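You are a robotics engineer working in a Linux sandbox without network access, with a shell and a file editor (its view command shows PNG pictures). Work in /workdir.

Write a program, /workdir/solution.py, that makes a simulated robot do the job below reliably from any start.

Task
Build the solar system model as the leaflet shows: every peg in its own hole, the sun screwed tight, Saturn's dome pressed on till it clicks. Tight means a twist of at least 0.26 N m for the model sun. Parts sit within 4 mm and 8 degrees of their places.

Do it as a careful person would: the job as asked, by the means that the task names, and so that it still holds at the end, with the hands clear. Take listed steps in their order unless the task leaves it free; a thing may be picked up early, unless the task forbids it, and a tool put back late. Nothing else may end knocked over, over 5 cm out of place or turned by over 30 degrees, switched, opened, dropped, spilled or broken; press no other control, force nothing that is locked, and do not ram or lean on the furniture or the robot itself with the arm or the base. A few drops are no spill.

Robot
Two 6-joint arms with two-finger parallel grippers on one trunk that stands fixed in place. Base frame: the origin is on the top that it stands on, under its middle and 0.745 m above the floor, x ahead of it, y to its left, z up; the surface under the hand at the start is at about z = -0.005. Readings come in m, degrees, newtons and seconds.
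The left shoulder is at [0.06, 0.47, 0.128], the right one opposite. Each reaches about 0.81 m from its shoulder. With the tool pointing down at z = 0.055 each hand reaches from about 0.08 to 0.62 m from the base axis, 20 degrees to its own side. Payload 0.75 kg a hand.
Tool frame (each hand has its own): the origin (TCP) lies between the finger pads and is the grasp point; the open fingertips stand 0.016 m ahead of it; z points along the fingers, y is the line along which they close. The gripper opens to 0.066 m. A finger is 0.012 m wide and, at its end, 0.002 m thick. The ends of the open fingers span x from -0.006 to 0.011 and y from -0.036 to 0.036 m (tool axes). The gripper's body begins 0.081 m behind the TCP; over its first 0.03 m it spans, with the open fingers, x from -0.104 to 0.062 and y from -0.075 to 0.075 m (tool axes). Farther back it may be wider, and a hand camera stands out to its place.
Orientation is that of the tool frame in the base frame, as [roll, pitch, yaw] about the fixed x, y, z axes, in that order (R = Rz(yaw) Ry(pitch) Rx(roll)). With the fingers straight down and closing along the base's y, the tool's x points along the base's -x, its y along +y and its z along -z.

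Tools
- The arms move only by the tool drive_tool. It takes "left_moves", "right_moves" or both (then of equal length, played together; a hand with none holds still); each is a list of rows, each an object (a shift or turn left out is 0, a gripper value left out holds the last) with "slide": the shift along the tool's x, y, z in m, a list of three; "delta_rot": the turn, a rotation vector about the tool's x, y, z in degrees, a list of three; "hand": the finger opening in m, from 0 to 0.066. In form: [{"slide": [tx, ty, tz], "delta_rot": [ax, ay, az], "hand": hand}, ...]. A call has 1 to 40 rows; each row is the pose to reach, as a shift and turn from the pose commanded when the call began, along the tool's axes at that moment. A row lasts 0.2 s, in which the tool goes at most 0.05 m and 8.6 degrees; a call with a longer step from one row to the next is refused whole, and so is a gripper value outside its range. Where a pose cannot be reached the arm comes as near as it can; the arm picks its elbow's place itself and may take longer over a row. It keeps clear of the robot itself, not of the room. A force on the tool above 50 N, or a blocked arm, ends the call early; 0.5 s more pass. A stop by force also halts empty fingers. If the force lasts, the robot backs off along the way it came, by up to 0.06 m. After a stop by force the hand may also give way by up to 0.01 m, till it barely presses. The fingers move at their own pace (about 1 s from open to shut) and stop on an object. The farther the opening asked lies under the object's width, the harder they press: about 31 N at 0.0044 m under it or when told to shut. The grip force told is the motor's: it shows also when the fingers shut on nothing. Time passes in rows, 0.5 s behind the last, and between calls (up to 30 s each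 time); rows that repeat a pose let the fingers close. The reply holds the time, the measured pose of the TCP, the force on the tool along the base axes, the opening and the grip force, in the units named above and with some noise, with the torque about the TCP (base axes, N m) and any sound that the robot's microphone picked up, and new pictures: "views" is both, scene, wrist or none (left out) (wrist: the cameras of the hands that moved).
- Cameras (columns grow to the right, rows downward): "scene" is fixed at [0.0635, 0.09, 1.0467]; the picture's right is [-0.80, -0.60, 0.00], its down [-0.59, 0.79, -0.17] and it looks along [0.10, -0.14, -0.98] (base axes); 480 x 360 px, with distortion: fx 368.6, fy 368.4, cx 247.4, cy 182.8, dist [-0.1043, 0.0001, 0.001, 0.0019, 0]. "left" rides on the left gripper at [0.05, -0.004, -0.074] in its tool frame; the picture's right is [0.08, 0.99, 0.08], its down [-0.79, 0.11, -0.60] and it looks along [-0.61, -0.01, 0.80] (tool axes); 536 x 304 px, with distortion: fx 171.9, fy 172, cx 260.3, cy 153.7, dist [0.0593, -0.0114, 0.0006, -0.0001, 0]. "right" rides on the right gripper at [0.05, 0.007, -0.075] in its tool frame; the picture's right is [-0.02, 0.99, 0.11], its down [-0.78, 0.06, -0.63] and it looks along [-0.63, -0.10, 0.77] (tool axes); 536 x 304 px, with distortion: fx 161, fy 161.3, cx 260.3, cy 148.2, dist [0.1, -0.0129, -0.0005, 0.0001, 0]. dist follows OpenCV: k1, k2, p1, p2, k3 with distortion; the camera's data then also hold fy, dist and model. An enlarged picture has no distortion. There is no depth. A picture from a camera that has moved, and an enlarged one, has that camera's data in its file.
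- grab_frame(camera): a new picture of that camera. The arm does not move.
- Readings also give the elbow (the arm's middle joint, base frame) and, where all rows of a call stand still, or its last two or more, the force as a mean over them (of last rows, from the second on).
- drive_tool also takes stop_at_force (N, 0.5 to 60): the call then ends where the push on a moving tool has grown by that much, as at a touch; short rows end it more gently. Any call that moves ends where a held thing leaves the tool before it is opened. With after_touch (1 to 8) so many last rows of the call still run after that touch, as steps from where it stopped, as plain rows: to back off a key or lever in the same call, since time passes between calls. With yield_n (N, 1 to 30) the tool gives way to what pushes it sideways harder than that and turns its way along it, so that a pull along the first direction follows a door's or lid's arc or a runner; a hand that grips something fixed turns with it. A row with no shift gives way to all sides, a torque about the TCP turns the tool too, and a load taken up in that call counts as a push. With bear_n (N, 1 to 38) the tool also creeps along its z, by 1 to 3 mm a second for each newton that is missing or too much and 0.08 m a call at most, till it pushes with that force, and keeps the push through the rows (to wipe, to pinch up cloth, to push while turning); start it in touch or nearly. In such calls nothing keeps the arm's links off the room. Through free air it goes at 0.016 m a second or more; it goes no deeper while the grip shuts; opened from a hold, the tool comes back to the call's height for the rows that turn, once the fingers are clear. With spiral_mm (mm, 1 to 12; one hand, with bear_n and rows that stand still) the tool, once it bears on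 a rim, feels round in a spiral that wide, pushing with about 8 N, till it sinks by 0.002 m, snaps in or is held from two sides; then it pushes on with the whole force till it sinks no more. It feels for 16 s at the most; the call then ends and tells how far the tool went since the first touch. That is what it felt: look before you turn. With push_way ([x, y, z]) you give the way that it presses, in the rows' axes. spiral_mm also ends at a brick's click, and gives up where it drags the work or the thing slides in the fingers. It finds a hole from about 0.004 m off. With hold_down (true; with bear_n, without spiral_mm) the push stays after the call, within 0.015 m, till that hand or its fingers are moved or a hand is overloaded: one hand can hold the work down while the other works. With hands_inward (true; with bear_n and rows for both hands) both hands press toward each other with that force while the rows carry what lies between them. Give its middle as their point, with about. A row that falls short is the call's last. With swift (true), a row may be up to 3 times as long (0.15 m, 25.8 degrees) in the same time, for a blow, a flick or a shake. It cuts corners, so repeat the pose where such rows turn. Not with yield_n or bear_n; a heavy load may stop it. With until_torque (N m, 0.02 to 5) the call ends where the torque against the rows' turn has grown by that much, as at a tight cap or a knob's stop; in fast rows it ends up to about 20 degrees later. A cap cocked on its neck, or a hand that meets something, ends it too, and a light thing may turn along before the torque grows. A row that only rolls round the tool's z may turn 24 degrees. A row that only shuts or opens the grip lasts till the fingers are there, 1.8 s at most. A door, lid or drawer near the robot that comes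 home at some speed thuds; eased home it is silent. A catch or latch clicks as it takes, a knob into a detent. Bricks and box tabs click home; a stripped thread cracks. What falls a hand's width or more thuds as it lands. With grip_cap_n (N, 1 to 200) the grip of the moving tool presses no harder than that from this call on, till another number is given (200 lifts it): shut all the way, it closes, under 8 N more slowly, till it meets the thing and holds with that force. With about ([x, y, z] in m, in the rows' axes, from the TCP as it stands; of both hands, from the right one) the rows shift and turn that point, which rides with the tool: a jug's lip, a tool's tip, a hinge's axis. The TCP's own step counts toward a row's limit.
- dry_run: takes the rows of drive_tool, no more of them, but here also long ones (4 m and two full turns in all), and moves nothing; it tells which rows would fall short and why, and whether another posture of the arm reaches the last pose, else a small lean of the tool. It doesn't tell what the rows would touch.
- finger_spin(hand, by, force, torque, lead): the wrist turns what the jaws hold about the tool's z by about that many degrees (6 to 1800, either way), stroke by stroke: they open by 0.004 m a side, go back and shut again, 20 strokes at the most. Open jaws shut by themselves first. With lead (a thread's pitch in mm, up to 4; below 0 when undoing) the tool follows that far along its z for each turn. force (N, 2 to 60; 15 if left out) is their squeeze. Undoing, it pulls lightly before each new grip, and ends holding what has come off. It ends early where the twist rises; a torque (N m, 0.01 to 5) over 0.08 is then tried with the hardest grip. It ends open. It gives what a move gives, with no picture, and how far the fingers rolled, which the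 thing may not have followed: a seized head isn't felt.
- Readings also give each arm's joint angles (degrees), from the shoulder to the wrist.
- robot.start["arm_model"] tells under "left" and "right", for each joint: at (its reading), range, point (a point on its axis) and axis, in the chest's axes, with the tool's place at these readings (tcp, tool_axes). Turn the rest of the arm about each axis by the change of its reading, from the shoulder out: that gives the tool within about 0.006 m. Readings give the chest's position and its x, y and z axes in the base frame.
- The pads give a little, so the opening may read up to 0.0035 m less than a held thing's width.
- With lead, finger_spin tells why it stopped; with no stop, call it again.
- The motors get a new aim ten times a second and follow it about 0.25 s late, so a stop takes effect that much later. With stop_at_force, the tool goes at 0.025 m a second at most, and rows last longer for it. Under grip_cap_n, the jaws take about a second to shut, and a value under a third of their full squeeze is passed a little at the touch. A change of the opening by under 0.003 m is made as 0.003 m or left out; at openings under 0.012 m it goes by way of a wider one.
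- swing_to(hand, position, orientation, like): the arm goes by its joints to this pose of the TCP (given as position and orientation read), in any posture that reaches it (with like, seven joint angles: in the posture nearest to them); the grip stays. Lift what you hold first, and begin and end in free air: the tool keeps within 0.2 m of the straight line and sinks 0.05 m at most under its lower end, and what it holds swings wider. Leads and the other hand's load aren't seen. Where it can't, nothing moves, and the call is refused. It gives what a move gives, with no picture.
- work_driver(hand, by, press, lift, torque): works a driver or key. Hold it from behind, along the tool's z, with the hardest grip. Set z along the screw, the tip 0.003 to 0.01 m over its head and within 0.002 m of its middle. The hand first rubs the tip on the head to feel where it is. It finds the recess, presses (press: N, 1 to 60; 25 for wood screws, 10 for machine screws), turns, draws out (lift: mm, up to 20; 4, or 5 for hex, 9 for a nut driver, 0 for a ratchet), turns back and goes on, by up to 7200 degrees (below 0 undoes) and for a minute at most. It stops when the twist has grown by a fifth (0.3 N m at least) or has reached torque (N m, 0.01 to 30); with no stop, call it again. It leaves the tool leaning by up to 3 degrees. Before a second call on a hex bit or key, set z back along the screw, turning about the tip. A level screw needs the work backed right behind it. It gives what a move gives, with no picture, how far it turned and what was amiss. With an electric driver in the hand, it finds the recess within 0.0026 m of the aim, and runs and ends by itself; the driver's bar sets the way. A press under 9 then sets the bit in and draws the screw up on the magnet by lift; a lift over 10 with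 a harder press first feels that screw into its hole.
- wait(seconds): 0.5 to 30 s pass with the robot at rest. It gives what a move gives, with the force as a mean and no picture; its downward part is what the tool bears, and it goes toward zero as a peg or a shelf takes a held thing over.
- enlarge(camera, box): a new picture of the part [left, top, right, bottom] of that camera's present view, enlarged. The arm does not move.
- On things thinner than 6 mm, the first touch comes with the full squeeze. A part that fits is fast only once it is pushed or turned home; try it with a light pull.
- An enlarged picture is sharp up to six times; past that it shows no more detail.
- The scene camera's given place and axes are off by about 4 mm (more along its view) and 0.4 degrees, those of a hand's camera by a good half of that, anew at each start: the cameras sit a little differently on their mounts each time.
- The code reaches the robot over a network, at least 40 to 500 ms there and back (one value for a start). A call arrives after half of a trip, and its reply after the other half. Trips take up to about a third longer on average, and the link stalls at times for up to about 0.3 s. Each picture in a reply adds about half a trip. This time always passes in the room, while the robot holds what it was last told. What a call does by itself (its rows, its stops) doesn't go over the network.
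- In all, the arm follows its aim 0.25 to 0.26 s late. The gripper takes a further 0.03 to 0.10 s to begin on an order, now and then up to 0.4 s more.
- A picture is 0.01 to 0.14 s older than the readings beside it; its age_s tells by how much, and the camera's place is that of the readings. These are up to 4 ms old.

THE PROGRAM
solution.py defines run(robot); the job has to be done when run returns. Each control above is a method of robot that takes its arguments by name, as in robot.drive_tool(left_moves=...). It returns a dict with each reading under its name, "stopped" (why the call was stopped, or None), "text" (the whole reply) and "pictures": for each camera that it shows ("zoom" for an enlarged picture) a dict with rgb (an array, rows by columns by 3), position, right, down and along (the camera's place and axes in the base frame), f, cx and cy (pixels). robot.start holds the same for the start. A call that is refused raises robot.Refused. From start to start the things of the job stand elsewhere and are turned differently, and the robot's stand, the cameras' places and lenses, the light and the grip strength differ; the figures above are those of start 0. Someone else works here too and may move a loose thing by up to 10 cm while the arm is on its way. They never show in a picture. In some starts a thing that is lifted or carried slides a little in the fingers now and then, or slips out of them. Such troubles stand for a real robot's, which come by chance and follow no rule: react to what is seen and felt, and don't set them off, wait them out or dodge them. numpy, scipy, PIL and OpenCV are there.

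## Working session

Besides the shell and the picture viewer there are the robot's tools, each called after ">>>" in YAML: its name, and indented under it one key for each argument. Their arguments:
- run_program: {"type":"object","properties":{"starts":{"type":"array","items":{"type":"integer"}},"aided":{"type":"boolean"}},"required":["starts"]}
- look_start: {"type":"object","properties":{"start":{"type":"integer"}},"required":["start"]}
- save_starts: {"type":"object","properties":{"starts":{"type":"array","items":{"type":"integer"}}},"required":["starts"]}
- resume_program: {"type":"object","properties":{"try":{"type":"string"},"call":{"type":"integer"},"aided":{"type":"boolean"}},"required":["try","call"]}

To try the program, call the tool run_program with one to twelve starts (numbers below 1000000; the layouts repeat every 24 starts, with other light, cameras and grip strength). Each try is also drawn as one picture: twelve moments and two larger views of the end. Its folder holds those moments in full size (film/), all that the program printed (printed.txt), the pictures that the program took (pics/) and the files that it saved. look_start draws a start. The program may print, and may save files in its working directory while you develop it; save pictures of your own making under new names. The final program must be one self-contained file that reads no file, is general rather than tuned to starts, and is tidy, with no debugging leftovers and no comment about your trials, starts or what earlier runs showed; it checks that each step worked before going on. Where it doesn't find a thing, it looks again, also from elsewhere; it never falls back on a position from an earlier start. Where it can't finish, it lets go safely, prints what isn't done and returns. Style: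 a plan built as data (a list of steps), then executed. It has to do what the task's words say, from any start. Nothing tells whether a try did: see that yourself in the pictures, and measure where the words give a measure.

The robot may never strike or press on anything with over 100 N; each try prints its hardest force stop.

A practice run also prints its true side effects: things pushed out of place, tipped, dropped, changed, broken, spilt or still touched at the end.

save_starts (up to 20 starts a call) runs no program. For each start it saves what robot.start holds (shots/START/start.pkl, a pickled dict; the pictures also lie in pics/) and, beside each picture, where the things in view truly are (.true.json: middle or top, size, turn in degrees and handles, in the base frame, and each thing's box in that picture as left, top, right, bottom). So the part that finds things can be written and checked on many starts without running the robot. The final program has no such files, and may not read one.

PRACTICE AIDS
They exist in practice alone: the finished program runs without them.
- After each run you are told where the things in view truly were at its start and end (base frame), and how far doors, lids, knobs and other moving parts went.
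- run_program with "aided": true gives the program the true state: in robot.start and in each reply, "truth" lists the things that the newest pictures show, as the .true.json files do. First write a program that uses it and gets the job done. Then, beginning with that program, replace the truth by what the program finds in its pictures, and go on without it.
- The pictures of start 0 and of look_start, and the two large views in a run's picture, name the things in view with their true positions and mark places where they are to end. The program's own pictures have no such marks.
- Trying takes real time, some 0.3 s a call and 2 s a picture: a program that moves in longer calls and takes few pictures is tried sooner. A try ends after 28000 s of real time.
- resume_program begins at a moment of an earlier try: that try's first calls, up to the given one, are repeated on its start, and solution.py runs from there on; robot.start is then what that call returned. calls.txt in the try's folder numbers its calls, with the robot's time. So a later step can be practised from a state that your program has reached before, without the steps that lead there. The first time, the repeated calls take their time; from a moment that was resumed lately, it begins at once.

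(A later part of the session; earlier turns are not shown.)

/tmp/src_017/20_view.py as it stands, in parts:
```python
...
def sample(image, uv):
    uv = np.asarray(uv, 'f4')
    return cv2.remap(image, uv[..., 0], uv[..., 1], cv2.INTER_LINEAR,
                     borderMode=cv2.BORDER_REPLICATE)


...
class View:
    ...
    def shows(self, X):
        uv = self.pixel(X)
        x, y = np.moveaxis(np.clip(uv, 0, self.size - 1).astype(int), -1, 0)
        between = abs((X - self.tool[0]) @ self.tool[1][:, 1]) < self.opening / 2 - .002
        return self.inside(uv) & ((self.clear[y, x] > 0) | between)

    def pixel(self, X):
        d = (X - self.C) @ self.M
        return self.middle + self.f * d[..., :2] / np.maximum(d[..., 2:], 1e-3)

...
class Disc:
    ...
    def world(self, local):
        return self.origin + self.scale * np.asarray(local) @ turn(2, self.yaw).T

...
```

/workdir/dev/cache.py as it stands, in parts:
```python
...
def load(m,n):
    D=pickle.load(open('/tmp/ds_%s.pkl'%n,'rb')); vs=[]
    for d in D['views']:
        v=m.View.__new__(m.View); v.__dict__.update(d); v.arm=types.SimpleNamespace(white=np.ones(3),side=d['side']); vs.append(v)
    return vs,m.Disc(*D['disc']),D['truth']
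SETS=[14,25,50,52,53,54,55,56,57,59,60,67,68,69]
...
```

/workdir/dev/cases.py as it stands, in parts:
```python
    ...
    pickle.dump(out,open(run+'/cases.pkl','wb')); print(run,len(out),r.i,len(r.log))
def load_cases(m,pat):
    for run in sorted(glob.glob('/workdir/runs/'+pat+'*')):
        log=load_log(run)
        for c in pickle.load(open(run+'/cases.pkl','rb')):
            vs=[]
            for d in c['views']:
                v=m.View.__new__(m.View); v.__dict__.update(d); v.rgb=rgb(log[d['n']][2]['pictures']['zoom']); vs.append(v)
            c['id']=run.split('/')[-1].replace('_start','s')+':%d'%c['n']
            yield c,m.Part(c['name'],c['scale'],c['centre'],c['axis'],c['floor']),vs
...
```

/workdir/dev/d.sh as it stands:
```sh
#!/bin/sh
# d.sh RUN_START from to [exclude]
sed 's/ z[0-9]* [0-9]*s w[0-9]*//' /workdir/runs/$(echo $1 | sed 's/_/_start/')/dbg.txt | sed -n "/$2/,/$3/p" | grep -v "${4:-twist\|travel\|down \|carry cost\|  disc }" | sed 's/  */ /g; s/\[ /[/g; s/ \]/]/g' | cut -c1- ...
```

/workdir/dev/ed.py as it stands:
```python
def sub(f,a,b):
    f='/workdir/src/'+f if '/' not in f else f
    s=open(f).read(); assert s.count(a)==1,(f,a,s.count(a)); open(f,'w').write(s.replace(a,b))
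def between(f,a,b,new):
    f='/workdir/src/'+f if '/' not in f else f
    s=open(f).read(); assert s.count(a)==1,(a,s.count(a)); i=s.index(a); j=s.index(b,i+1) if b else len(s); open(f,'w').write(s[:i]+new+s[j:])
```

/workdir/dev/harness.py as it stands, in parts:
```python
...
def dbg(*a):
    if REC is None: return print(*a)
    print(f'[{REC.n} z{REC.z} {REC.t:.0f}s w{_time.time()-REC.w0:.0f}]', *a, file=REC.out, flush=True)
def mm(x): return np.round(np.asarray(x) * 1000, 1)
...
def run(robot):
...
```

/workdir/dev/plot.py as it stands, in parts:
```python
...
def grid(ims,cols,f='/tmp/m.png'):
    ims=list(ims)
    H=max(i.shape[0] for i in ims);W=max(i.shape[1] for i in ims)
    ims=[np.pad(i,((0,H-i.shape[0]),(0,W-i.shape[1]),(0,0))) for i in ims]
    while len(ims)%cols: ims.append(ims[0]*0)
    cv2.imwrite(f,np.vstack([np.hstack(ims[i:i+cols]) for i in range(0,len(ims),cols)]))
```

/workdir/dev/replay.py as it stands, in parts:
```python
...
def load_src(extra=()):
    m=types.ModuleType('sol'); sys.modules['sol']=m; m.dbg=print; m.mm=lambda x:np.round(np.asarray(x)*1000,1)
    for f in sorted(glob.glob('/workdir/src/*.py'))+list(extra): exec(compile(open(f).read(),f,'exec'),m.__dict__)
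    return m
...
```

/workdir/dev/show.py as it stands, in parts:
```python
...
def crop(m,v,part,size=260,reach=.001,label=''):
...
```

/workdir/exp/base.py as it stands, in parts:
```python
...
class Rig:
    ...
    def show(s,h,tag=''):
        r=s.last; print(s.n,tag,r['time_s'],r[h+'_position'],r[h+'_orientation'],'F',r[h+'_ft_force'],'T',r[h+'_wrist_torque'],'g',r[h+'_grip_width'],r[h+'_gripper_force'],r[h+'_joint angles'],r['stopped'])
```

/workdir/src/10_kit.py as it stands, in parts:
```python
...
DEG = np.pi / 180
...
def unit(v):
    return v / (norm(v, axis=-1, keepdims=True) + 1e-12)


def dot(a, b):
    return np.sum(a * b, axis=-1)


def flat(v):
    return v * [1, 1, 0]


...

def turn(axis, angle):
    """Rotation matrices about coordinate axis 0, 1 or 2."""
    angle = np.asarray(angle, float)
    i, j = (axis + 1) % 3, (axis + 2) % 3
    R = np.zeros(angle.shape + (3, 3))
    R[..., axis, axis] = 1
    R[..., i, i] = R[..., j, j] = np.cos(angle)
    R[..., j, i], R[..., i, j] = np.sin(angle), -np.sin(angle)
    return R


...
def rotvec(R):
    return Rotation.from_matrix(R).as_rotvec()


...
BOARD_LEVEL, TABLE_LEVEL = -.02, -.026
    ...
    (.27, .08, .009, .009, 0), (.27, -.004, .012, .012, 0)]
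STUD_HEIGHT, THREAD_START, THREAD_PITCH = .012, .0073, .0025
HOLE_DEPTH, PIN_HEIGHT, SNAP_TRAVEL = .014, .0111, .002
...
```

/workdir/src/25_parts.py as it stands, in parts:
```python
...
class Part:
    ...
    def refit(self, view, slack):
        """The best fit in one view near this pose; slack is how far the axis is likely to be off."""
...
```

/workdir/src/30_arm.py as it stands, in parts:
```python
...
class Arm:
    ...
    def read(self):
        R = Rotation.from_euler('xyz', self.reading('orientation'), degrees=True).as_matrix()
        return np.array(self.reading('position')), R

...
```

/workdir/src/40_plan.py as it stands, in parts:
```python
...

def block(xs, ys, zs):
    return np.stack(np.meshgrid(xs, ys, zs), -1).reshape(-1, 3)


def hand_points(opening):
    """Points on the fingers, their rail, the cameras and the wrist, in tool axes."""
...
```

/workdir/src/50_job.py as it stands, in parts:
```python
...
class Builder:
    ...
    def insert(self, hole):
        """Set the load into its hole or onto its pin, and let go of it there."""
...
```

```bash
cd /workdir && export OMP_NUM_THREADS=1; grep -c "NO TRACK" runs/018*/dbg.txt; grep "NO TRACK" runs/018*/dbg.txt | cut -c10-35 | tr '\n' ' '; cat dev/z.py; for s in 72 74; do dev/d.sh 018_$s "STEP fit \(merc\|jup\)" "shut"; done; dev/d.sh 018_73 "found" "] end" "twist\|travel\|down \|carry\|  disc \|stroke\|rolled\|tight 0\|see sun.*match 0.[6-9]" | W=250 cut -c1-330; grep -h review runs/018*/dbg.txt | grep "dome\|ring\|jup" | cut -d']' -f2-
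```

```text
runs/018_start72/dbg.txt:8
runs/018_start73/dbg.txt:0
runs/018_start74/dbg.txt:0
runs/018_start76/dbg.txt:6
runs/018_start81/dbg.txt:2
runs/018_start83/dbg.txt:1
start72/dbg.txt:[947 z427  start72/dbg.txt:[959 z431  start72/dbg.txt:[972 z435  start72/dbg.txt:[985 z439  start72/dbg.txt:[998 z443  start72/dbg.txt:[1013 z447 start72/dbg.txt:[1027 z451 start72/dbg.txt:[1041 z455 start76/dbg.txt:[688 z245  start76/dbg.txt:[701 z248  start76/dbg.txt:[713 z251  start76/dbg.txt:[726 z254  start76/dbg.txt:[739 z257  start76/dbg.txt:[977 z329  start81/dbg.txt:[475 z213  start81/dbg.txt:[486 z216  start83/dbg.txt:[729 z251  import sys; sys.path.insert(0,'/workdir/dev')
from replay import *; import plot
# usage: z.py run scale cols call...   (call numbers; a-b ranges allowed)
log=load_log(glob.glob('/workdir/runs/'+sys.argv[1]+'*')[0]); sc=float(sys.argv[2]); ims=[]
for a in sys.argv[4:]:
    lo,_,hi=a.partition('-')
    for i in range(int(lo),min(int(hi or lo)+1,len(log))):
        if log[i][0]=='enlarge':
            im=cv2.resize(rgb(log[i][2]['pictures']['zoom'])[:,:,::-1],None,fx=sc,fy=sc,interpolation=cv2.INTER_AREA if sc<1 else cv2.INTER_CUBIC); cv2.putText(im,str(i),(3,14),0,.5,(255,255,255),1); ims.append(im)
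plot.grid(ims,int(sys.argv[3]))
[408] STEP fit mercury
[425] inspected mercury [276.8 -105.9 20.1] [0.0061 0.0095 0.9999] 1 0.51 4
[425] MOVE mercury to mercury right cost 35.3 direct 35.3 tilt 1 axis in tool [0. 0. -1.] [-1. 0. 12.]
[429] see mercury [0.2 0. 0.2] foot [7.3 7.2 1.3] tilt 13.2 match 0.45
[429] TROUBLE the mercury is not where it was
[429] STEP fit mercury
[462] found mercury[277, -106, 21] t25 m0.44
[629] disc [0.3044 -0.0619 0.0205] -91.82854517465142 0.9413770155872984 [9, 8]
[629] found neptune[432, 279, 42] t0 m0.94 mercury[183, -338, 43] t0 m0.91 uranus[168, 167, 42] t0 m0.84 mars[450, 117, 39] t0 m0.88 dome[374, -318, 1
[629] MOVE mercury to mercury right cost 1.5 direct 1.5 tilt 8 axis in tool [-0.1392 0. -0.9903] [2. 0. 8.]
[632] see mercury [-0.2 -0. -0.1] foot [-0.3 -0.2 -0.1] tilt 0.0 match 0.77
[638] shut 0.0133 0.0149 [-0.3, 0.3, 1.9]
[833] STEP fit jupiter
[833] MOVE jupiter to jupiter left cost 1.1 direct 1.1 tilt 16 axis in tool [-0.2756 0. -0.9613] [2. 0. 8.]
[838] see jupiter [0.2 -0.6 0.2] foot [0.6 -0.1 0.2] tilt 0.7 match 0.52
[844] shut 0.0381 0.0391 [0.3, -1.2, 2.3]
[392] STEP fit mercury
[392] MOVE mercury to mercury left cost 5.3 direct 5.3 tilt 14 axis in tool [-0.1361 0.2079 -0.9686] [-1. 0. 12.]
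[396] see mercury [0. -0.5 0.1] foot [-0.1 -0.4 0.1] tilt 0.2 match 0.79
[402] shut 0.0143 0.0157 [-0.2, -0.2, 2.3]
[628] STEP fit jupiter
[628] MOVE jupiter to jupiter left cost 0.8 direct 0.8 tilt 8 axis in tool [-0.1392 -0. -0.9903] [2. 0. 8.]
[632] see jupiter [1. -0.5 -2.9] foot [-0.6 -0.5 -2.9] tilt 1.5 match 0.43
[632] TROUBLE the jupiter is not where it was
[632] STEP fit jupiter
[665] found jupiter[491, 410, 49] t14 m0.53
[832] disc [0.3502 0.0363 0.0237] -97.15408061632753 0.9942742004237426 [8, 9]
[832] found ring[316, -232, 18] t0 m0.96 dome[398, -241, 22] t0 m0.79 bowl[324, -152, 54] t0 m0.71 jupiter[490, 411, 51] t1 m0.66
[832] MOVE jupiter to jupiter left cost 0.8 direct 0.8 tilt 8 axis in tool [-0.1392 -0. -0.9903] [2. 0. 8.]
[835] see jupiter [0.5 -0.6 -3.] foot [-0.2 -3.5 -2.8] tilt 3.7 match 0.44
[835] TROUBLE the jupiter is not where it was
[835] STEP fit jupiter
[868] found jupiter[491, 410, 49] t1 m0.50
[1035] disc [0.3502 0.0363 0.0237] -97.15408061632753 0.9942742004237426 [8, 9]
[1035] found ring[316, -232, 18] t0 m0.96 dome[398, -241, 22] t0 m0.80 bowl[324, -152, 54] t0 m0.70 jupiter[491, 410, 50] t0 m0.68
[1035] MOVE jupiter to jupiter left cost 0.8 direct 0.8 tilt 8 axis in tool [-0.1392 -0. -0.9903] [2. 0. 8.]
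[1038] see jupiter [-0.3 -0.1 -3.3] foot [-0.3 -0.1 -3.3] tilt 0.4 match 0.47
[1044] shut 0.0398 0.0413 [-0.4, -0.3, 5.7]
[189] found earth[102, -84, 36] t0 m0.96 uranus[97, 10, 37] t0 m0.95 moon[174, 276, 38] t0 m0.84 ring[315, -255, 10] t0 m0.86 mars[307, 338, 34] t0 m0
[189] STEP fit sun
[198] inspected sun [416. -190.4 19.5] [0.8161 -0.4947 0.2987] 73 0.89 4
[198] MOVE sun to sun right cost 6.7 direct 6.7 tilt 10 axis in tool [-0.8792 0.2079 -0.4288] [2. 0. 8.]
[207] shut 0.0432 0.0461 [0.8, 0.9, 3.5]
[209] load [1.7 0.2 7.7] moved [0. 0.2 0.1] foot [0. 0.2 0.1] match 0.85 0.0432
[213] load [2. 0.1 7.5] moved [0.3 -0.1 -0.2] foot [0.4 -0.1 -0.4] match 0.73 0.0432
[220] in 0 [0.5 0. -5.2] of 4.3 [-0.6, -2.2, 1.8]
[225] STEP screw sun
[230] see sun [0.2 0.1 0.2] foot [0.2 0.1 0.2] tilt 0.0 match 0.45
[230] TROUBLE the sun is not where it was
[230] STEP fit sun
[247] found sun[294, -6, 55] t1 m0.86
[247] STEP screw sun
[371] STEP fit venus
[375] inspected venus [432.1 235.9 9.1] [0.9971 0.072 0.0237] 89 0.43 1
[375] TROUBLE the venus did not show from nearby
[375] STEP fit venus
[408] found venus[226, 46, 17] t21 m0.66
[418] inspected venus [227.6 48.1 16.3] [0. 0. 1.] 0 0.0 4
[418] TROUBLE the venus did not show from nearby
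[418] STEP fit venus
[451] found venus[291, 220, 1] t67 m0.41
[618] disc [0.2944 -0.0077 0.0159] -84.15623737441167 0.9220915534791154 [8, 10]
[618] found earth[102, -84, 36] t0 m0.97 uranus[97, 10, 37] t0 m0.94 ring[315, -256, 10] t0 m0.86 moon[174, 276, 38] t0 m0.83 mars[307, 338, 34] t0 m0
[618] TROUBLE the venus is nowhere to be seen
[618] STEP fit venus
[784] disc [0.2944 -0.0077 0.0159] -84.15623737441167 0.9220915534791154 [8, 10]
[784] found earth[102, -84, 36] t0 m0.97 uranus[97, 10, 37] t0 m0.96 ring[315, -256, 10] t0 m0.86 moon[174, 276, 38] t0 m0.83 mercury[129, -284, 33] t
[786] inspected venus [431.6 235.9 9.4] [0.9862 0.1042 0.1286] 83 0.48 1
[786] MOVE venus to venus left cost 113.4 direct 113.4 tilt 30 axis in tool [-0.829 0. -0.5592] [-1. 0. 12.]
[786] TROUBLE the hands cannot get at the venus
[786] STEP fit venus
[788] inspected venus [431.6 235.9 9.4] [0.9862 0.1042 0.1286] 83 0.48 1
[788] MOVE venus to venus left cost 113.4 direct 113.4 tilt 30 axis in tool [-0.829 0. -0.5592] [-1. 0. 12.]
[788] TROUBLE the hands cannot get at the venus
[789] end
   review jupiter [ 0.6 -0.3 -1.4] 0.59
   review ring [ 0.7 -0.4 -1.1] 0.91
   review dome [-0.3  0.2 -1. ] 0.38
   review jupiter [-0.   0.2 -1. ] 0.65
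   review ring [ 3.   0.7 -1.1] 0.78
   review dome [-1.3  1.1 -1.3] 0.43
   review jupiter [ 0.1  0.2 -1.1] 0.68
   review ring [ 0.1  0.3 -1.1] 0.89
   review dome [-2.4  1.2  0. ] 0.23
   review jupiter [-0.1 -0.1 -1. ] 0.64
   review ring [ 2.1  1.2 -1.2] 0.9
   review dome [-2.4 -2.3  1.5] 0.16
   review jupiter [ 2.  -2.  -1.4] 0.57
   review ring [ 0.7 -0.7 -1.2] 0.79
   review dome [-0.4 -0.1 -1.7] 0.79
```

```bash
cd /workdir && export OMP_NUM_THREADS=1; cat > exp/fit2.py <<'E'
# show the cases whose logged match was lowest (or the given ids)
import sys,re; sys.path.insert(0,'/workdir/dev')
from cases import *; import show,plot
m=load_src(); M={}
for f in glob.glob('/workdir/runs/'+sys.argv[1]+'*/dbg.txt'):
    for l in open(f):
        g=re.match(r'\[(\d+) .*\]   (?:see|load) .* match ([\d.]+)',l)
        if g: M[f.split('/')[-2].replace('_start','s')+':'+g[1]]=float(g[2])
ids=sys.argv[2:] or sorted(M,key=M.get)[:12]; ims=[]
print(len(M),np.percentile(list(M.values()),[1,2,5,10,25,50]))
for c,p,vs in load_cases(m,sys.argv[1],ids):
    q=p.refit(vs[0],c['slack']); ims.append(show.crop(m,vs[0],q,size=380,reach=.0007,label=c['id'])); print(c['id'],c['name'],M.get(c['id']),round(q.match,2),m.mm(q.centre-p.centre),m.mm(q.foot-p.foot))
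plot.grid(ims,4)
E
PYTHONPATH=dev python3 - <<'E'
from ed import *
sub('dev/cases.py','def load_cases(m,pat):','def load_cases(m,pat,ids=None,names=None):')
sub('dev/cases.py',"            vs=[]\n","            vs=[]\n            if ids and run.split('/')[-1].replace('_start','s')+':%d'%c['n'] not in ids or names and c['name'] not in names: continue\n")
E
python3 exp/fit2.py 018
```

```text
435 [0.4802 0.56   0.637  0.69   0.74   0.78  ]
018s72:221 sun 0.52 0.52 [ 0.2 -0.1  0.1] [ 0.2 -0.1  0.1]
018s72:255 sun 0.5 0.5 [ 0.2  0.  -1.7] [ 0.2  0.  -1.7]
018s72:429 mercury 0.45 0.45 [0.2 0.  0.2] [7.3 7.2 1.3]
018s72:838 jupiter 0.52 0.52 [ 0.2 -0.6  0.2] [ 0.6 -0.1  0.2]
018s73:230 sun 0.45 0.45 [0.2 0.1 0.2] [0.2 0.1 0.2]
018s74:377 venus 0.59 0.59 [ 0.1  0.5 -0.6] [-0.2  0.3 -0.6]
018s74:632 jupiter 0.43 0.43 [ 1.  -0.5 -2.9] [-0.6 -0.5 -2.9]
018s74:835 jupiter 0.44 0.44 [ 0.5 -0.6 -3. ] [-0.2 -3.5 -2.8]
018s74:1038 jupiter 0.47 0.47 [-0.3 -0.1 -3.3] [-0.3 -0.1 -3.3]
018s74:1046 jupiter 0.56 0.56 [2.  0.9 2.8] [ 1.1 -0.6  2.9]
018s76:608 jupiter 0.56 0.56 [-0.2 -0.6  0.1] [-0.2 -0.8  0.1]
018s83:838 dome 0.58 0.58 [-0.  -0.3  0.4] [-0.1 -0.3  0.4]
```

View /tmp/m.png

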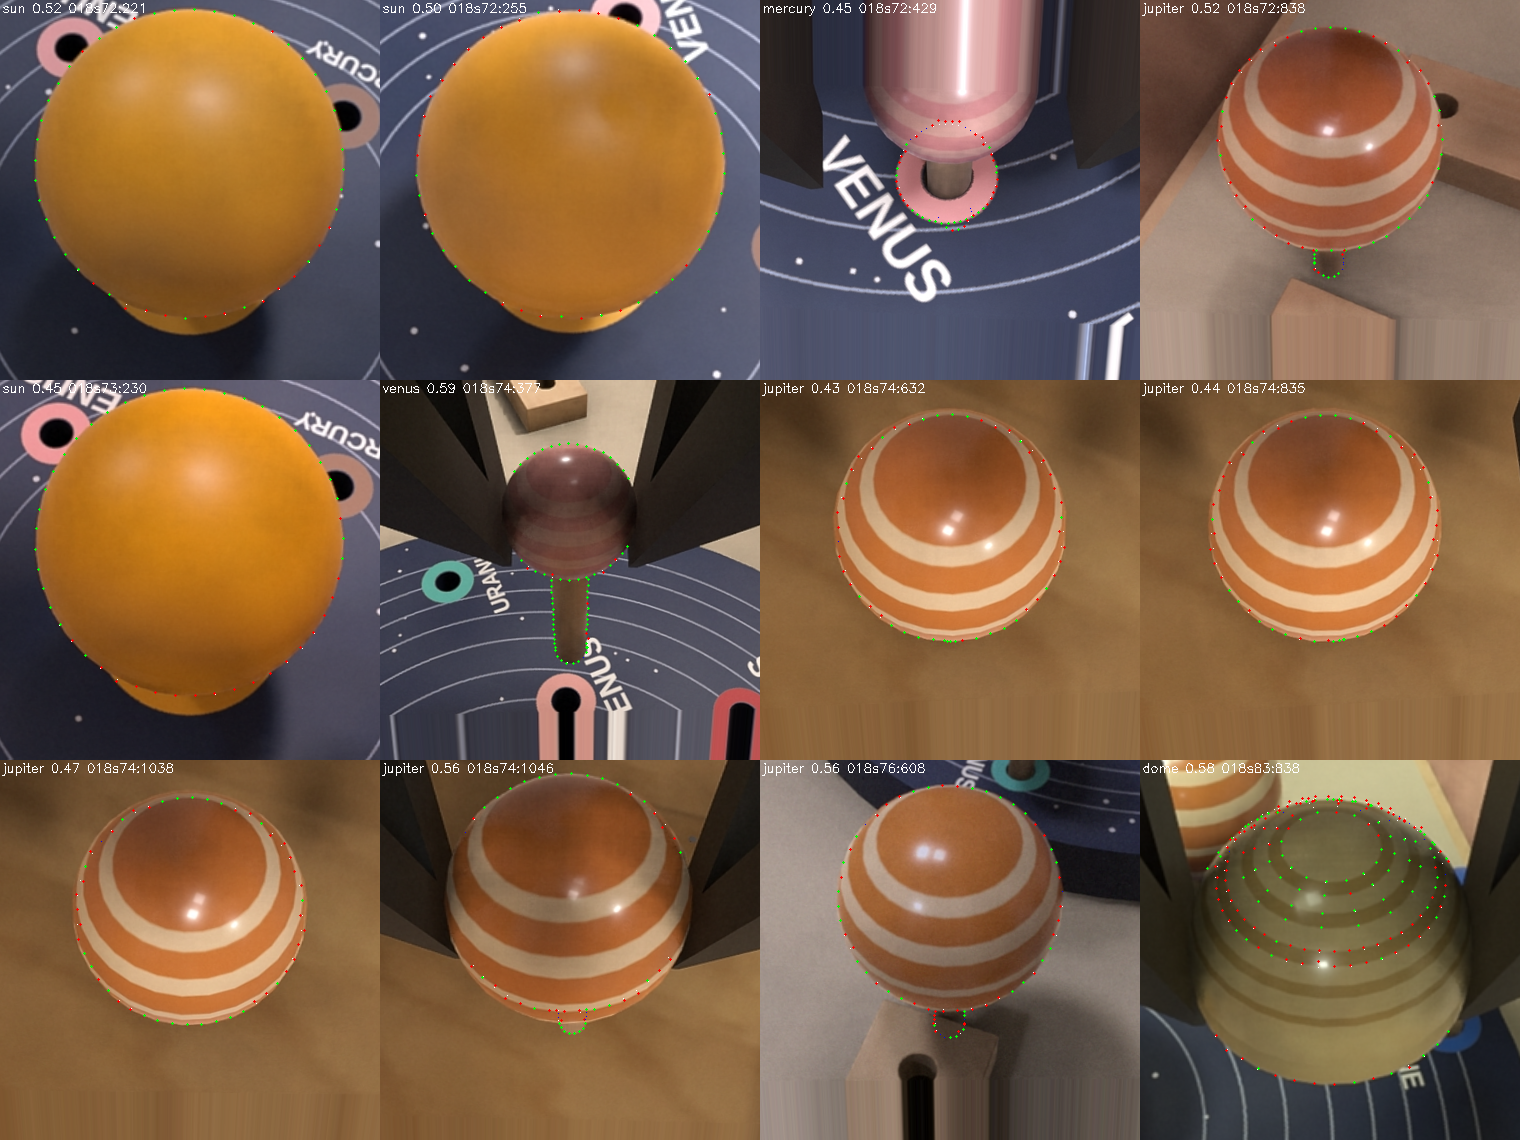

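```bash
cd /workdir && export OMP_NUM_THREADS=1; python3 - <<'E'
import pickle,numpy as np
np.set_printoptions(precision=3,suppress=True)
TT=pickle.load(open('dev/truths.pkl','rb'))
for k in range(24):
    T=TT[1000+k]; b=T['board']; a=np.radians(b['yaw']); R=np.array([[np.cos(a),-np.sin(a)],[np.sin(a),np.cos(a)]]); loc=lambda t:(np.array(t['centre'][:2])-b['centre'][:2])@R
    l=T.get('leaflet')
    print(k,'s%.2f'%(b['size'][0]/.66),*( [loc(l),round(l['yaw']-b['yaw']),np.array(l['size']),l['tilt']] if l else []),*[f"{n[:3]}{loc(t)}" for n,t in T.items() if t.get('tilt',0)>30 and n not in('leaflet','sun')])
E
python3 dev/z.py 018_start76 .9 3 687 688 977; cp /tmp/m.png /tmp/a.png;  python3 dev/z.py 018_start72 .9 3 946 947; cp /tmp/m.png /tmp/b.png; python3 dev/z.py 018_start81 .9 3 474;cp /tmp/m.png /tmp/c.png; python3 dev/z.py 018_start73 .9 3 375; python3 - <<'E'
import cv2,numpy as np,glob
a,b,c,d=[cv2.imread(f'/tmp/{n}.png') for n in 'abcm']; h=a.shape[0]; w=a.shape[1]//3
s=cv2.resize(cv2.imread('/workdir/runs/018_start73/pics/000_scene.png'),(w,h)); f=cv2.resize(cv2.imread(sorted(glob.glob('/workdir/runs/018_start73/film/*'))[-1]),(w,h))
o=np.vstack([a,np.hstack([b[:,:2*w],c[:,:w]]),np.hstack([d[:,:w],s,f])]); k=1500/o.shape[1]; cv2.imwrite('/tmp/m2.png',cv2.resize(o,None,fx=k,fy=k,interpolation=cv2.INTER_AREA))
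E
```

```text
0 s0.94 [0.001 0.269] 0 [0.42  0.193 0.265] 0
1 s0.92 [0.051 0.261] 1 [0.42  0.193 0.265] 0 ven[-0.227  0.154]
2 s1.00 [0.006 0.269] 2 [0.42  0.193 0.265] 0 mar[-0.319 -0.043]
3 s0.98 [0.01  0.257] 1 [0.42  0.193 0.265] 0
4 s0.96 [-0.025  0.269] 0 [0.42  0.193 0.265] 0
5 s0.94 [0.043 0.261] 0 [0.42  0.193 0.265] 0
6 s0.97 [-0.009  0.273] 1 [0.42  0.193 0.265] 0
7 s0.99 [0.057 0.271] 0 [0.42  0.193 0.265] 0
8 s0.96 [0.017 0.273] -1 [0.42  0.193 0.265] 0
9 s0.95 [0.016 0.27 ] 3 [0.42  0.193 0.265] 0 moo[-0.314 -0.108]
10 s0.94 [0.036 0.251] -1 [0.42  0.193 0.265] 0
11 s0.97 [0.    0.264] 0 [0.42  0.193 0.265] 0
12 s0.96 [0.002 0.271] 2 [0.42  0.193 0.265] 0 ven[-0.345  0.054]
13 s0.96 [-0.001  0.264] 0 [0.42  0.193 0.265] 0
14 s0.98 [0.045 0.272] -1 [0.42  0.193 0.265] 0
15 s0.95 [0.013 0.265] 1 [0.42  0.193 0.265] 0
16 s0.96 [0.    0.265] 0 [0.42  0.193 0.265] 0
17 s0.96 [-0.001  0.265] 0 [0.42  0.193 0.265] 0
18 s0.96 [0.03  0.264] 2 [0.42  0.193 0.265] 0
19 s0.96 [0.015 0.272] -1 [0.42  0.193 0.265] 0
20 s0.93 [-0.068  0.243] 0 [0.42  0.193 0.265] 0
21 s1.00 [-0.02   0.279] 0 [0.42  0.193 0.265] 0 ven[-0.363  0.045]
22 s0.97 [0.004 0.253] -1 [0.42  0.193 0.265] 0
23 s0.98 [-0.099  0.266] -1 [0.42  0.193 0.265] 0
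```

View /tmp/m2.png

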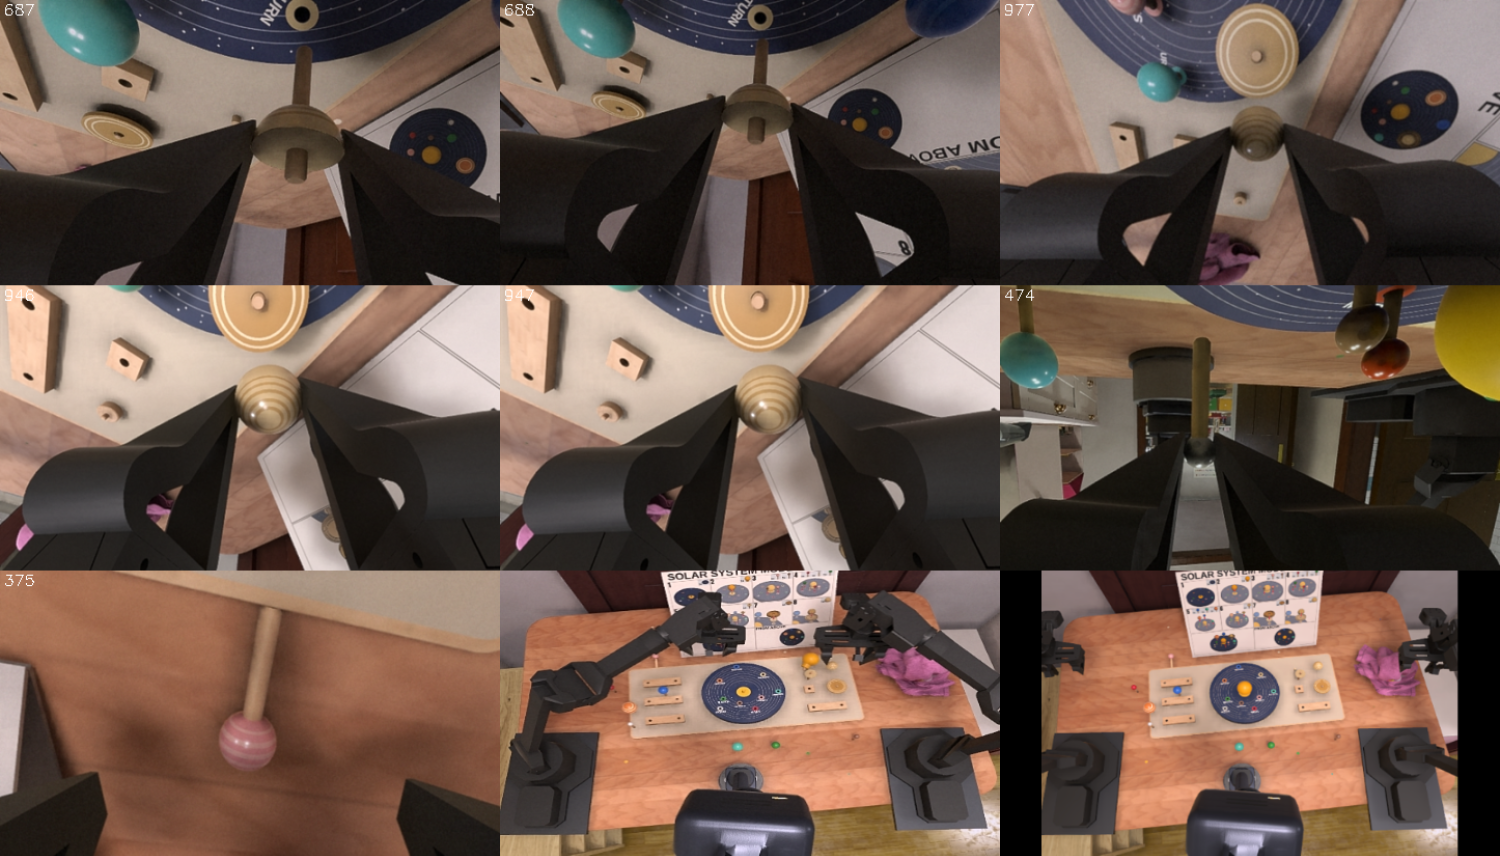

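```bash
cd /workdir && export OMP_NUM_THREADS=1; ls /tmp/ds_* | wc -l; PYTHONPATH=dev python3 - <<'E'
from ed import *
sub('10_kit.py','STUD_HEIGHT, THREAD','LEAFLET_HALF, LEAFLET_SLOPE = .21, 2.\nSTUD_HEIGHT, THREAD')
s=open('src/20_view.py').read()+'''

def find_leaflet(views, board):
    """The middle of the white leaflet's lower edge and its axes, or None."""
    sides = [[way * LEAFLET_HALF, z / LEAFLET_SLOPE, z] for way in (1, -1) for z in np.linspace(.01, .12, 8)]
    edge = np.r_[sides, np.outer(np.linspace(-.9, .9, 8), [LEAFLET_HALF, 0, 0])]
    inward = .004 * np.repeat([[-1, 0, 0], [1, 0, 0], [0, .7, .7]], 8, axis=0)
    places = block(np.arange(-.16, .16, .004), np.arange(.13, .23, .004), [TABLE_LEVEL])
    best, found = .3, None
    for R in turn(2, board.yaw + np.arange(-5, 6) * DEG):
        X = board.world(places)[:, None] + edge @ R.T
        steps, count = np.zeros((2, *X.shape[:2]))
        for view in [view for view in views if view.shows(X[::97]).any()]:
            inner, outer = (sample(view.rgb, view.pixel(X + way * inward @ R.T)).min(-1) + 10. for way in (1, -1))
            seen = view.shows(X)
            steps, count = steps + seen * np.clip(np.log(inner / outer) / .2, -1, 1), count + seen
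        score = steps.sum(1) / (count.sum(1) + 30)
        if score.max() > best:
            best, found = score.max(), (board.world(places[score.argmax()]), R)
    dbg('leaflet', round(best, 2), found and (mm(found[0]), round((rotvec(found[1])[2] - board.yaw) / DEG)))
    return found
'''
open('src/20_view.py','w').write(s)
b='''def block(xs, ys, zs):
    return np.stack(np.meshgrid(xs, ys, zs), -1).reshape(-1, 3)


'''
sub('40_plan.py',b,''); sub('10_kit.py','def turn(axis',b+'def turn(axis')
E
cat > exp/leaf.py <<'E'
import sys,time; sys.path.insert(0,'/workdir/dev')
from cache import *
m=load_src(); TT=pickle.load(open('/workdir/dev/truths.pkl','rb')); m.dbg=lambda *a:print(a[1],end=' ')
for n in SETS:
    vs,d,T=load(m,n); t0=time.time(); f=m.find_leaflet(vs,d); T=TT[1000+n%24]; l=T['leaflet']
    R=m.turn(2,l['yaw']*m.DEG); print(n,f'{time.time()-t0:.0f}s',f and (m.mm((f[0]-d.origin-(np.array(l['centre'])-T['disc']['centre']))@R)[:2]+[0,96.5],round(m.rotvec(f[1]@R.T)[2]/m.DEG)))
E
python3 exp/leaf.py
cat > exp/jup.py <<'E'
import sys; sys.path.insert(0,'/workdir/dev')
from cases import *; import plot
m=load_src(); P=[]
for name,lo in (('jupiter',-50),('dome',-14)):
  S=[]
  for c,p,vs in load_cases(m,'018',None,[name]):
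    v=vs[0]
    if c['who']!='see': continue
    q=p.refit(v,.02)
    if q.match<.6: continue
    lat=np.arange(lo,88,.5)*m.DEG; h=m.unit(m.flat(v.C-q.centre)); X=q.centre+q.radius*(np.cos(lat)[:,None]*h+np.sin(lat)[:,None]*m.UP)
    vis=m.dot(m.unit(v.C-X),m.unit(X-q.centre))>.1; I=m.sample(v.rgb,v.pixel(X)[None])[0][:,2].astype(float); g=np.convolve(np.gradient(np.log(I+10)),np.ones(3),'same')*vis
    e=[(round(lat[i]/m.DEG,1)*1,'+' if g[i]<0 else '-') for i in range(3,len(g)-3) if abs(g[i])==abs(g[i-3:i+4]).max() and abs(g[i])>.1]
    print(name,c['id'],round(q.match,2),*[f'{a}{b}' for a,b in e])
E
python3 exp/jup.py | cut -c1-150 | head -18
```

```text
14
0.82 14 8s (array([2.2, 1.2]), -1)
0.8 25 9s (array([0.1, 4.4]), 1)
0.8 50 5s (array([1. , 4.2]), -1)
0.79 52 7s (array([-3. ,  4.9]), 1)
0.87 53 8s (array([-0.6,  2.5]), 0)
0.8 54 9s (array([-1.7,  4.2]), 0)
0.82 55 7s (array([2. , 1.9]), 0)
0.78 56 8s (array([0.6, 5.5]), 0)
0.74 57 8s (array([-3.4,  0.7]), 0)
0.79 59 8s (array([-0.4,  4.1]), 0)
0.85 60 6s (array([2.2, 3.7]), 0)
0.84 67 9s (array([0.4, 3.6]), 0)
0.82 68 6s (array([-0.2,  3.2]), 0)
0.86 69 7s (array([-0.5,  3.2]), 0)
jupiter 018s72:865 0.71 -23.0- -17.0+ -0.5- 6.0+ 21.5- 31.5+ 45.0- 54.0+ 62.5+ 68.0- 78.0+
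jupiter 018s74:1065 0.76 -0.5- 6.5+ 14.0- 21.5- 32.0+ 45.0- 54.0+ 79.0+
jupiter 018s76:670 0.66 -16.0+ -0.5- 6.5+ 17.5+ 21.5- 32.0+ 36.0- 39.0- 42.0- 45.0- 54.5+ 66.0+ 67.5- 71.5- 79.0-
jupiter 018s81:605 0.62 -4.5+ -1.5- 5.5+ 21.0- 31.5+ 44.5- 54.0+ 57.0+ 58.5- 61.0- 68.0- 71.5- 81.0+
jupiter 018s81:632 0.67 -15.5+ -1.0- 6.0+ 11.5- 21.0- 31.5+ 35.0+ 45.0- 54.0+ 59.0+ 61.5+ 65.5- 69.0- 74.0+ 76.5+ 80.0+ 82.5+
jupiter 018s83:633 0.63 -15.0+ -1.0- 5.5+ 21.0- 31.5+ 45.0- 54.0+ 60.5- 67.0+ 74.0+
jupiter 018s83:679 0.72 -12.0+ -7.5+ 3.5- 9.5+ 15.5- 25.0- 35.0+ 48.5- 57.5+ 61.5+ 70.0- 80.0- 81.5+
dome 018s72:933 0.89 21.0+ 24.0- 32.0+ 36.5- 43.0+ 48.0- 56.0+ 61.0- 67.5+ 72.0-
dome 018s72:1099 0.94 20.0+ 23.5- 31.5+ 36.0- 42.5+ 47.5- 56.0+ 61.0- 67.0+ 72.0-
dome 018s72:1126 0.91 20.5+ 24.0- 32.0+ 36.0- 43.0+ 48.0- 56.0+ 61.0- 67.0+ 72.0-
dome 018s72:1129 0.93 20.5+ 24.0- 31.5+ 36.0- 43.0+ 48.0- 56.0+ 61.0- 67.0+ 72.0-
dome 018s74:1164 0.88 20.0+ 23.5- 31.5+ 36.0- 43.0+ 48.0- 56.0+ 61.0- 67.5+ 72.0-
dome 018s74:1321 0.96 20.5+ 24.0- 32.0+ 36.0- 43.0+ 48.0- 56.0+ 61.0- 67.0+ 72.0-
dome 018s74:1349 0.91 18.0+ 21.0- 29.0+ 33.5- 40.5+ 45.5- 53.5+ 58.0- 64.5+ 69.5-
dome 018s76:805 0.83 20.5+ 23.5- 32.0+ 36.0- 42.5+ 48.0- 56.0+ 61.0- 67.5+ 72.0-
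dome 018s76:963 0.61 21.0+ 24.0- 32.0+ 36.5- 43.5+ 48.0- 56.0+ 61.0- 68.0- 72.0+
dome 018s76:991 0.91 18.0+ 21.0- 28.5+ 33.0- 40.5+ 45.5- 53.0+ 58.0- 64.5+ 69.5-
dome 018s76:993 0.88 20.5+ 23.5- 32.0+ 36.0- 43.0+ 48.0- 56.0+ 61.0- 67.0+ 72.0-
```

```bash
cd /workdir && wc -l src/*.py && cat src/10_kit.py
```

```text
  150 src/10_kit.py
  231 src/20_view.py
  272 src/25_parts.py
  295 src/30_arm.py
  108 src/40_plan.py
  487 src/50_job.py
 1543 total
"""Build the solar system model with two arms and their hand cameras.

The printed orbit disc is the reference for everything: each picture of it locates the
camera, and those pictures calibrate both arms.  The loose parts are found by their outlines
in many pictures.  PLAN lists the leaflet's steps; each one is carried out, checked by
camera or by feel, and tried again if need be.  Lengths are in metres, angles in radians.
"""
import itertools
from collections import Counter, namedtuple
from functools import cached_property

import cv2
import numpy as np
from numpy.linalg import norm
from scipy.optimize import linear_sum_assignment
from scipy.spatial.transform import Rotation

DEG = np.pi / 180
UP = np.array([0., 0., 1.])


# ------------------------------------------------------------------ geometry

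def unit(v):
    return v / (norm(v, axis=-1, keepdims=True) + 1e-12)


def dot(a, b):
    return np.sum(a * b, axis=-1)


def flat(v):
    return v * [1, 1, 0]


def angle_between(a, b):
    return np.arccos(np.clip(dot(unit(a), unit(b)), -1, 1))


def polar(radius, degrees):
    return radius * np.array([np.cos(degrees * DEG), np.sin(degrees * DEG), 0.])


def circle(n):
    """n unit vectors round the z axis."""
    a = np.arange(n) * 2 * np.pi / n
    return np.stack([np.cos(a), np.sin(a), 0 * a], -1)


def block(xs, ys, zs):
    return np.stack(np.meshgrid(xs, ys, zs), -1).reshape(-1, 3)


def turn(axis, angle):
    """Rotation matrices about coordinate axis 0, 1 or 2."""
    angle = np.asarray(angle, float)
    i, j = (axis + 1) % 3, (axis + 2) % 3
    R = np.zeros(angle.shape + (3, 3))
    R[..., axis, axis] = 1
    R[..., i, i] = R[..., j, j] = np.cos(angle)
    R[..., j, i], R[..., i, j] = np.sin(angle), -np.sin(angle)
    return R


def rot(vector):
    return Rotation.from_rotvec(vector).as_matrix()


def rotvec(R):
    return Rotation.from_matrix(R).as_rotvec()


def inv(R):
    return np.swapaxes(R, -1, -2)


def tip_over(a, b):
    """The smallest rotation that takes direction a to direction b."""
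    return rot(unit(np.cross(a, b)) * angle_between(a, b)[..., None])


def tool_axes(heading, tilt=0.):
    """The fingers point down, then lean by tilt toward heading, where the camera looks."""
    return turn(2, heading) @ turn(1, np.pi - np.asarray(tilt))


def robust_step(J, error, prior, floor, start, likely=0.):
    """Solve J x = error, ignoring outliers; prior is how far each unknown may lie from likely."""
    x, scale, pull = np.zeros(J.shape[1]), start, (floor / np.asarray(prior)) ** 2
    for _ in range(10):
        left = error - J @ x
        scale = max(floor, min(scale, 3 * np.median(abs(left))))
        weighted = J.T / (1 + (left / scale) ** 2) ** 2
        H = weighted @ J + np.diag(pull)
        x = np.linalg.solve(H, weighted @ error + pull * likely)
    return x, error - J @ x, H


# ------------------------------------------------------------------ the kit
# Its proportions; the common scale is measured.  Places are in the disc's frame: the origin
# is the middle of its face and the lettering reads along x.

DISC_RADIUS, BOARD_HALF = .12, np.array([.33, .14])
BOARD_LEVEL, TABLE_LEVEL = -.02, -.026
# The board's racks and stands: middle, half sizes and top.
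FIXTURES = [(-.23, y, .054, .014, -.006) for y in (.07, -.005, -.08)] + [
    (.23, -.08, .054, .014, -.006), (.19, -.005, .014, .014, -.006), (.19, .08, .004, .004, -.008),
    (.27, .08, .009, .009, 0), (.27, -.004, .012, .012, 0)]
LEAFLET_HALF, LEAFLET_SLOPE = .21, 2.
STUD_HEIGHT, THREAD_START, THREAD_PITCH = .012, .0073, .0025
HOLE_DEPTH, PIN_HEIGHT, SNAP_TRAVEL = .014, .0111, .002
ORBITS = [.0459, .0549, .06395, .07395, .083, .091, .09905, .106]
SPOT_RADIUS, MARK_RADIUS, HOLE_RADIUS = .0202, .0082, .0039
HOLES = {'mercury': polar(.046, 250), 'venus': polar(.055, 330), 'earth': polar(.064, 200),
         'mars': polar(.074, 290), 'jupiter': polar(.0832, 140), 'bowl': polar(.091, 45),
         'uranus': polar(.099, 355), 'neptune': polar(.1061, 95), 'moon': polar(.0931, 218.95)}

# A part is a ball, of which the span between two heights exists, and rods (radius, bottom,
# top) on one axis.  Heights count from the ball's centre.  Prints are circles (radius, height,
# step) where the surface turns brighter (1) or darker (-1) toward the outside.
Shape = namedtuple('Shape', 'radius span rods colour prints', defaults=[()])


def peg(radius):
    end = -.04 - .6 * radius
    return [(.00355, end + .001, 0), (.0025, end, 0)]


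def planet(radius, colour):
    return Shape(.99 * radius, (-radius, radius), peg(radius), colour)


SHAPES = {
    'sun': Shape(.025, (-.025, .025), [(.012, -.036, 0)], (.78, .61, .13)),
    'mercury': planet(.008, (.73, .56, .40)),
    'venus': planet(.011, (.69, .54, .48)),
    'earth': planet(.012, (.39, .79, .46)),
    'moon': planet(.007, (.59, .59, .55)),
    'mars': planet(.0095, (.91, .32, .25)),
    'jupiter': planet(.021, (.78, .54, .31)),
    'uranus': planet(.015, (.36, .68, .63)),
    'neptune': planet(.0145, (.31, .47, .83)),
    'bowl': Shape(.0168, (-.017, 0), peg(.017) + [(.0168, 0, 0), (.004, 0, .0101), (.003, 0, PIN_HEIGHT)],
                  (.66, .61, .44)),
    'ring': Shape(.0293, (0, 0), [(.0293, -.002, .002)], (.72, .60, .35),
                  [(r, .002, (-1) ** i) for i, r in enumerate([.0201, .0217, .0251, .0267])]),
    'dome': Shape(.0169, (0, .017), [(.0169, -.004, 0)], (.68, .61, .41),
                  [(*polar(.017, a)[:2], (-1) ** i) for i, a in enumerate([43, 48, 56, 61, 67, 72])]),
}
SATURN = ('bowl', 'ring', 'dome')
```

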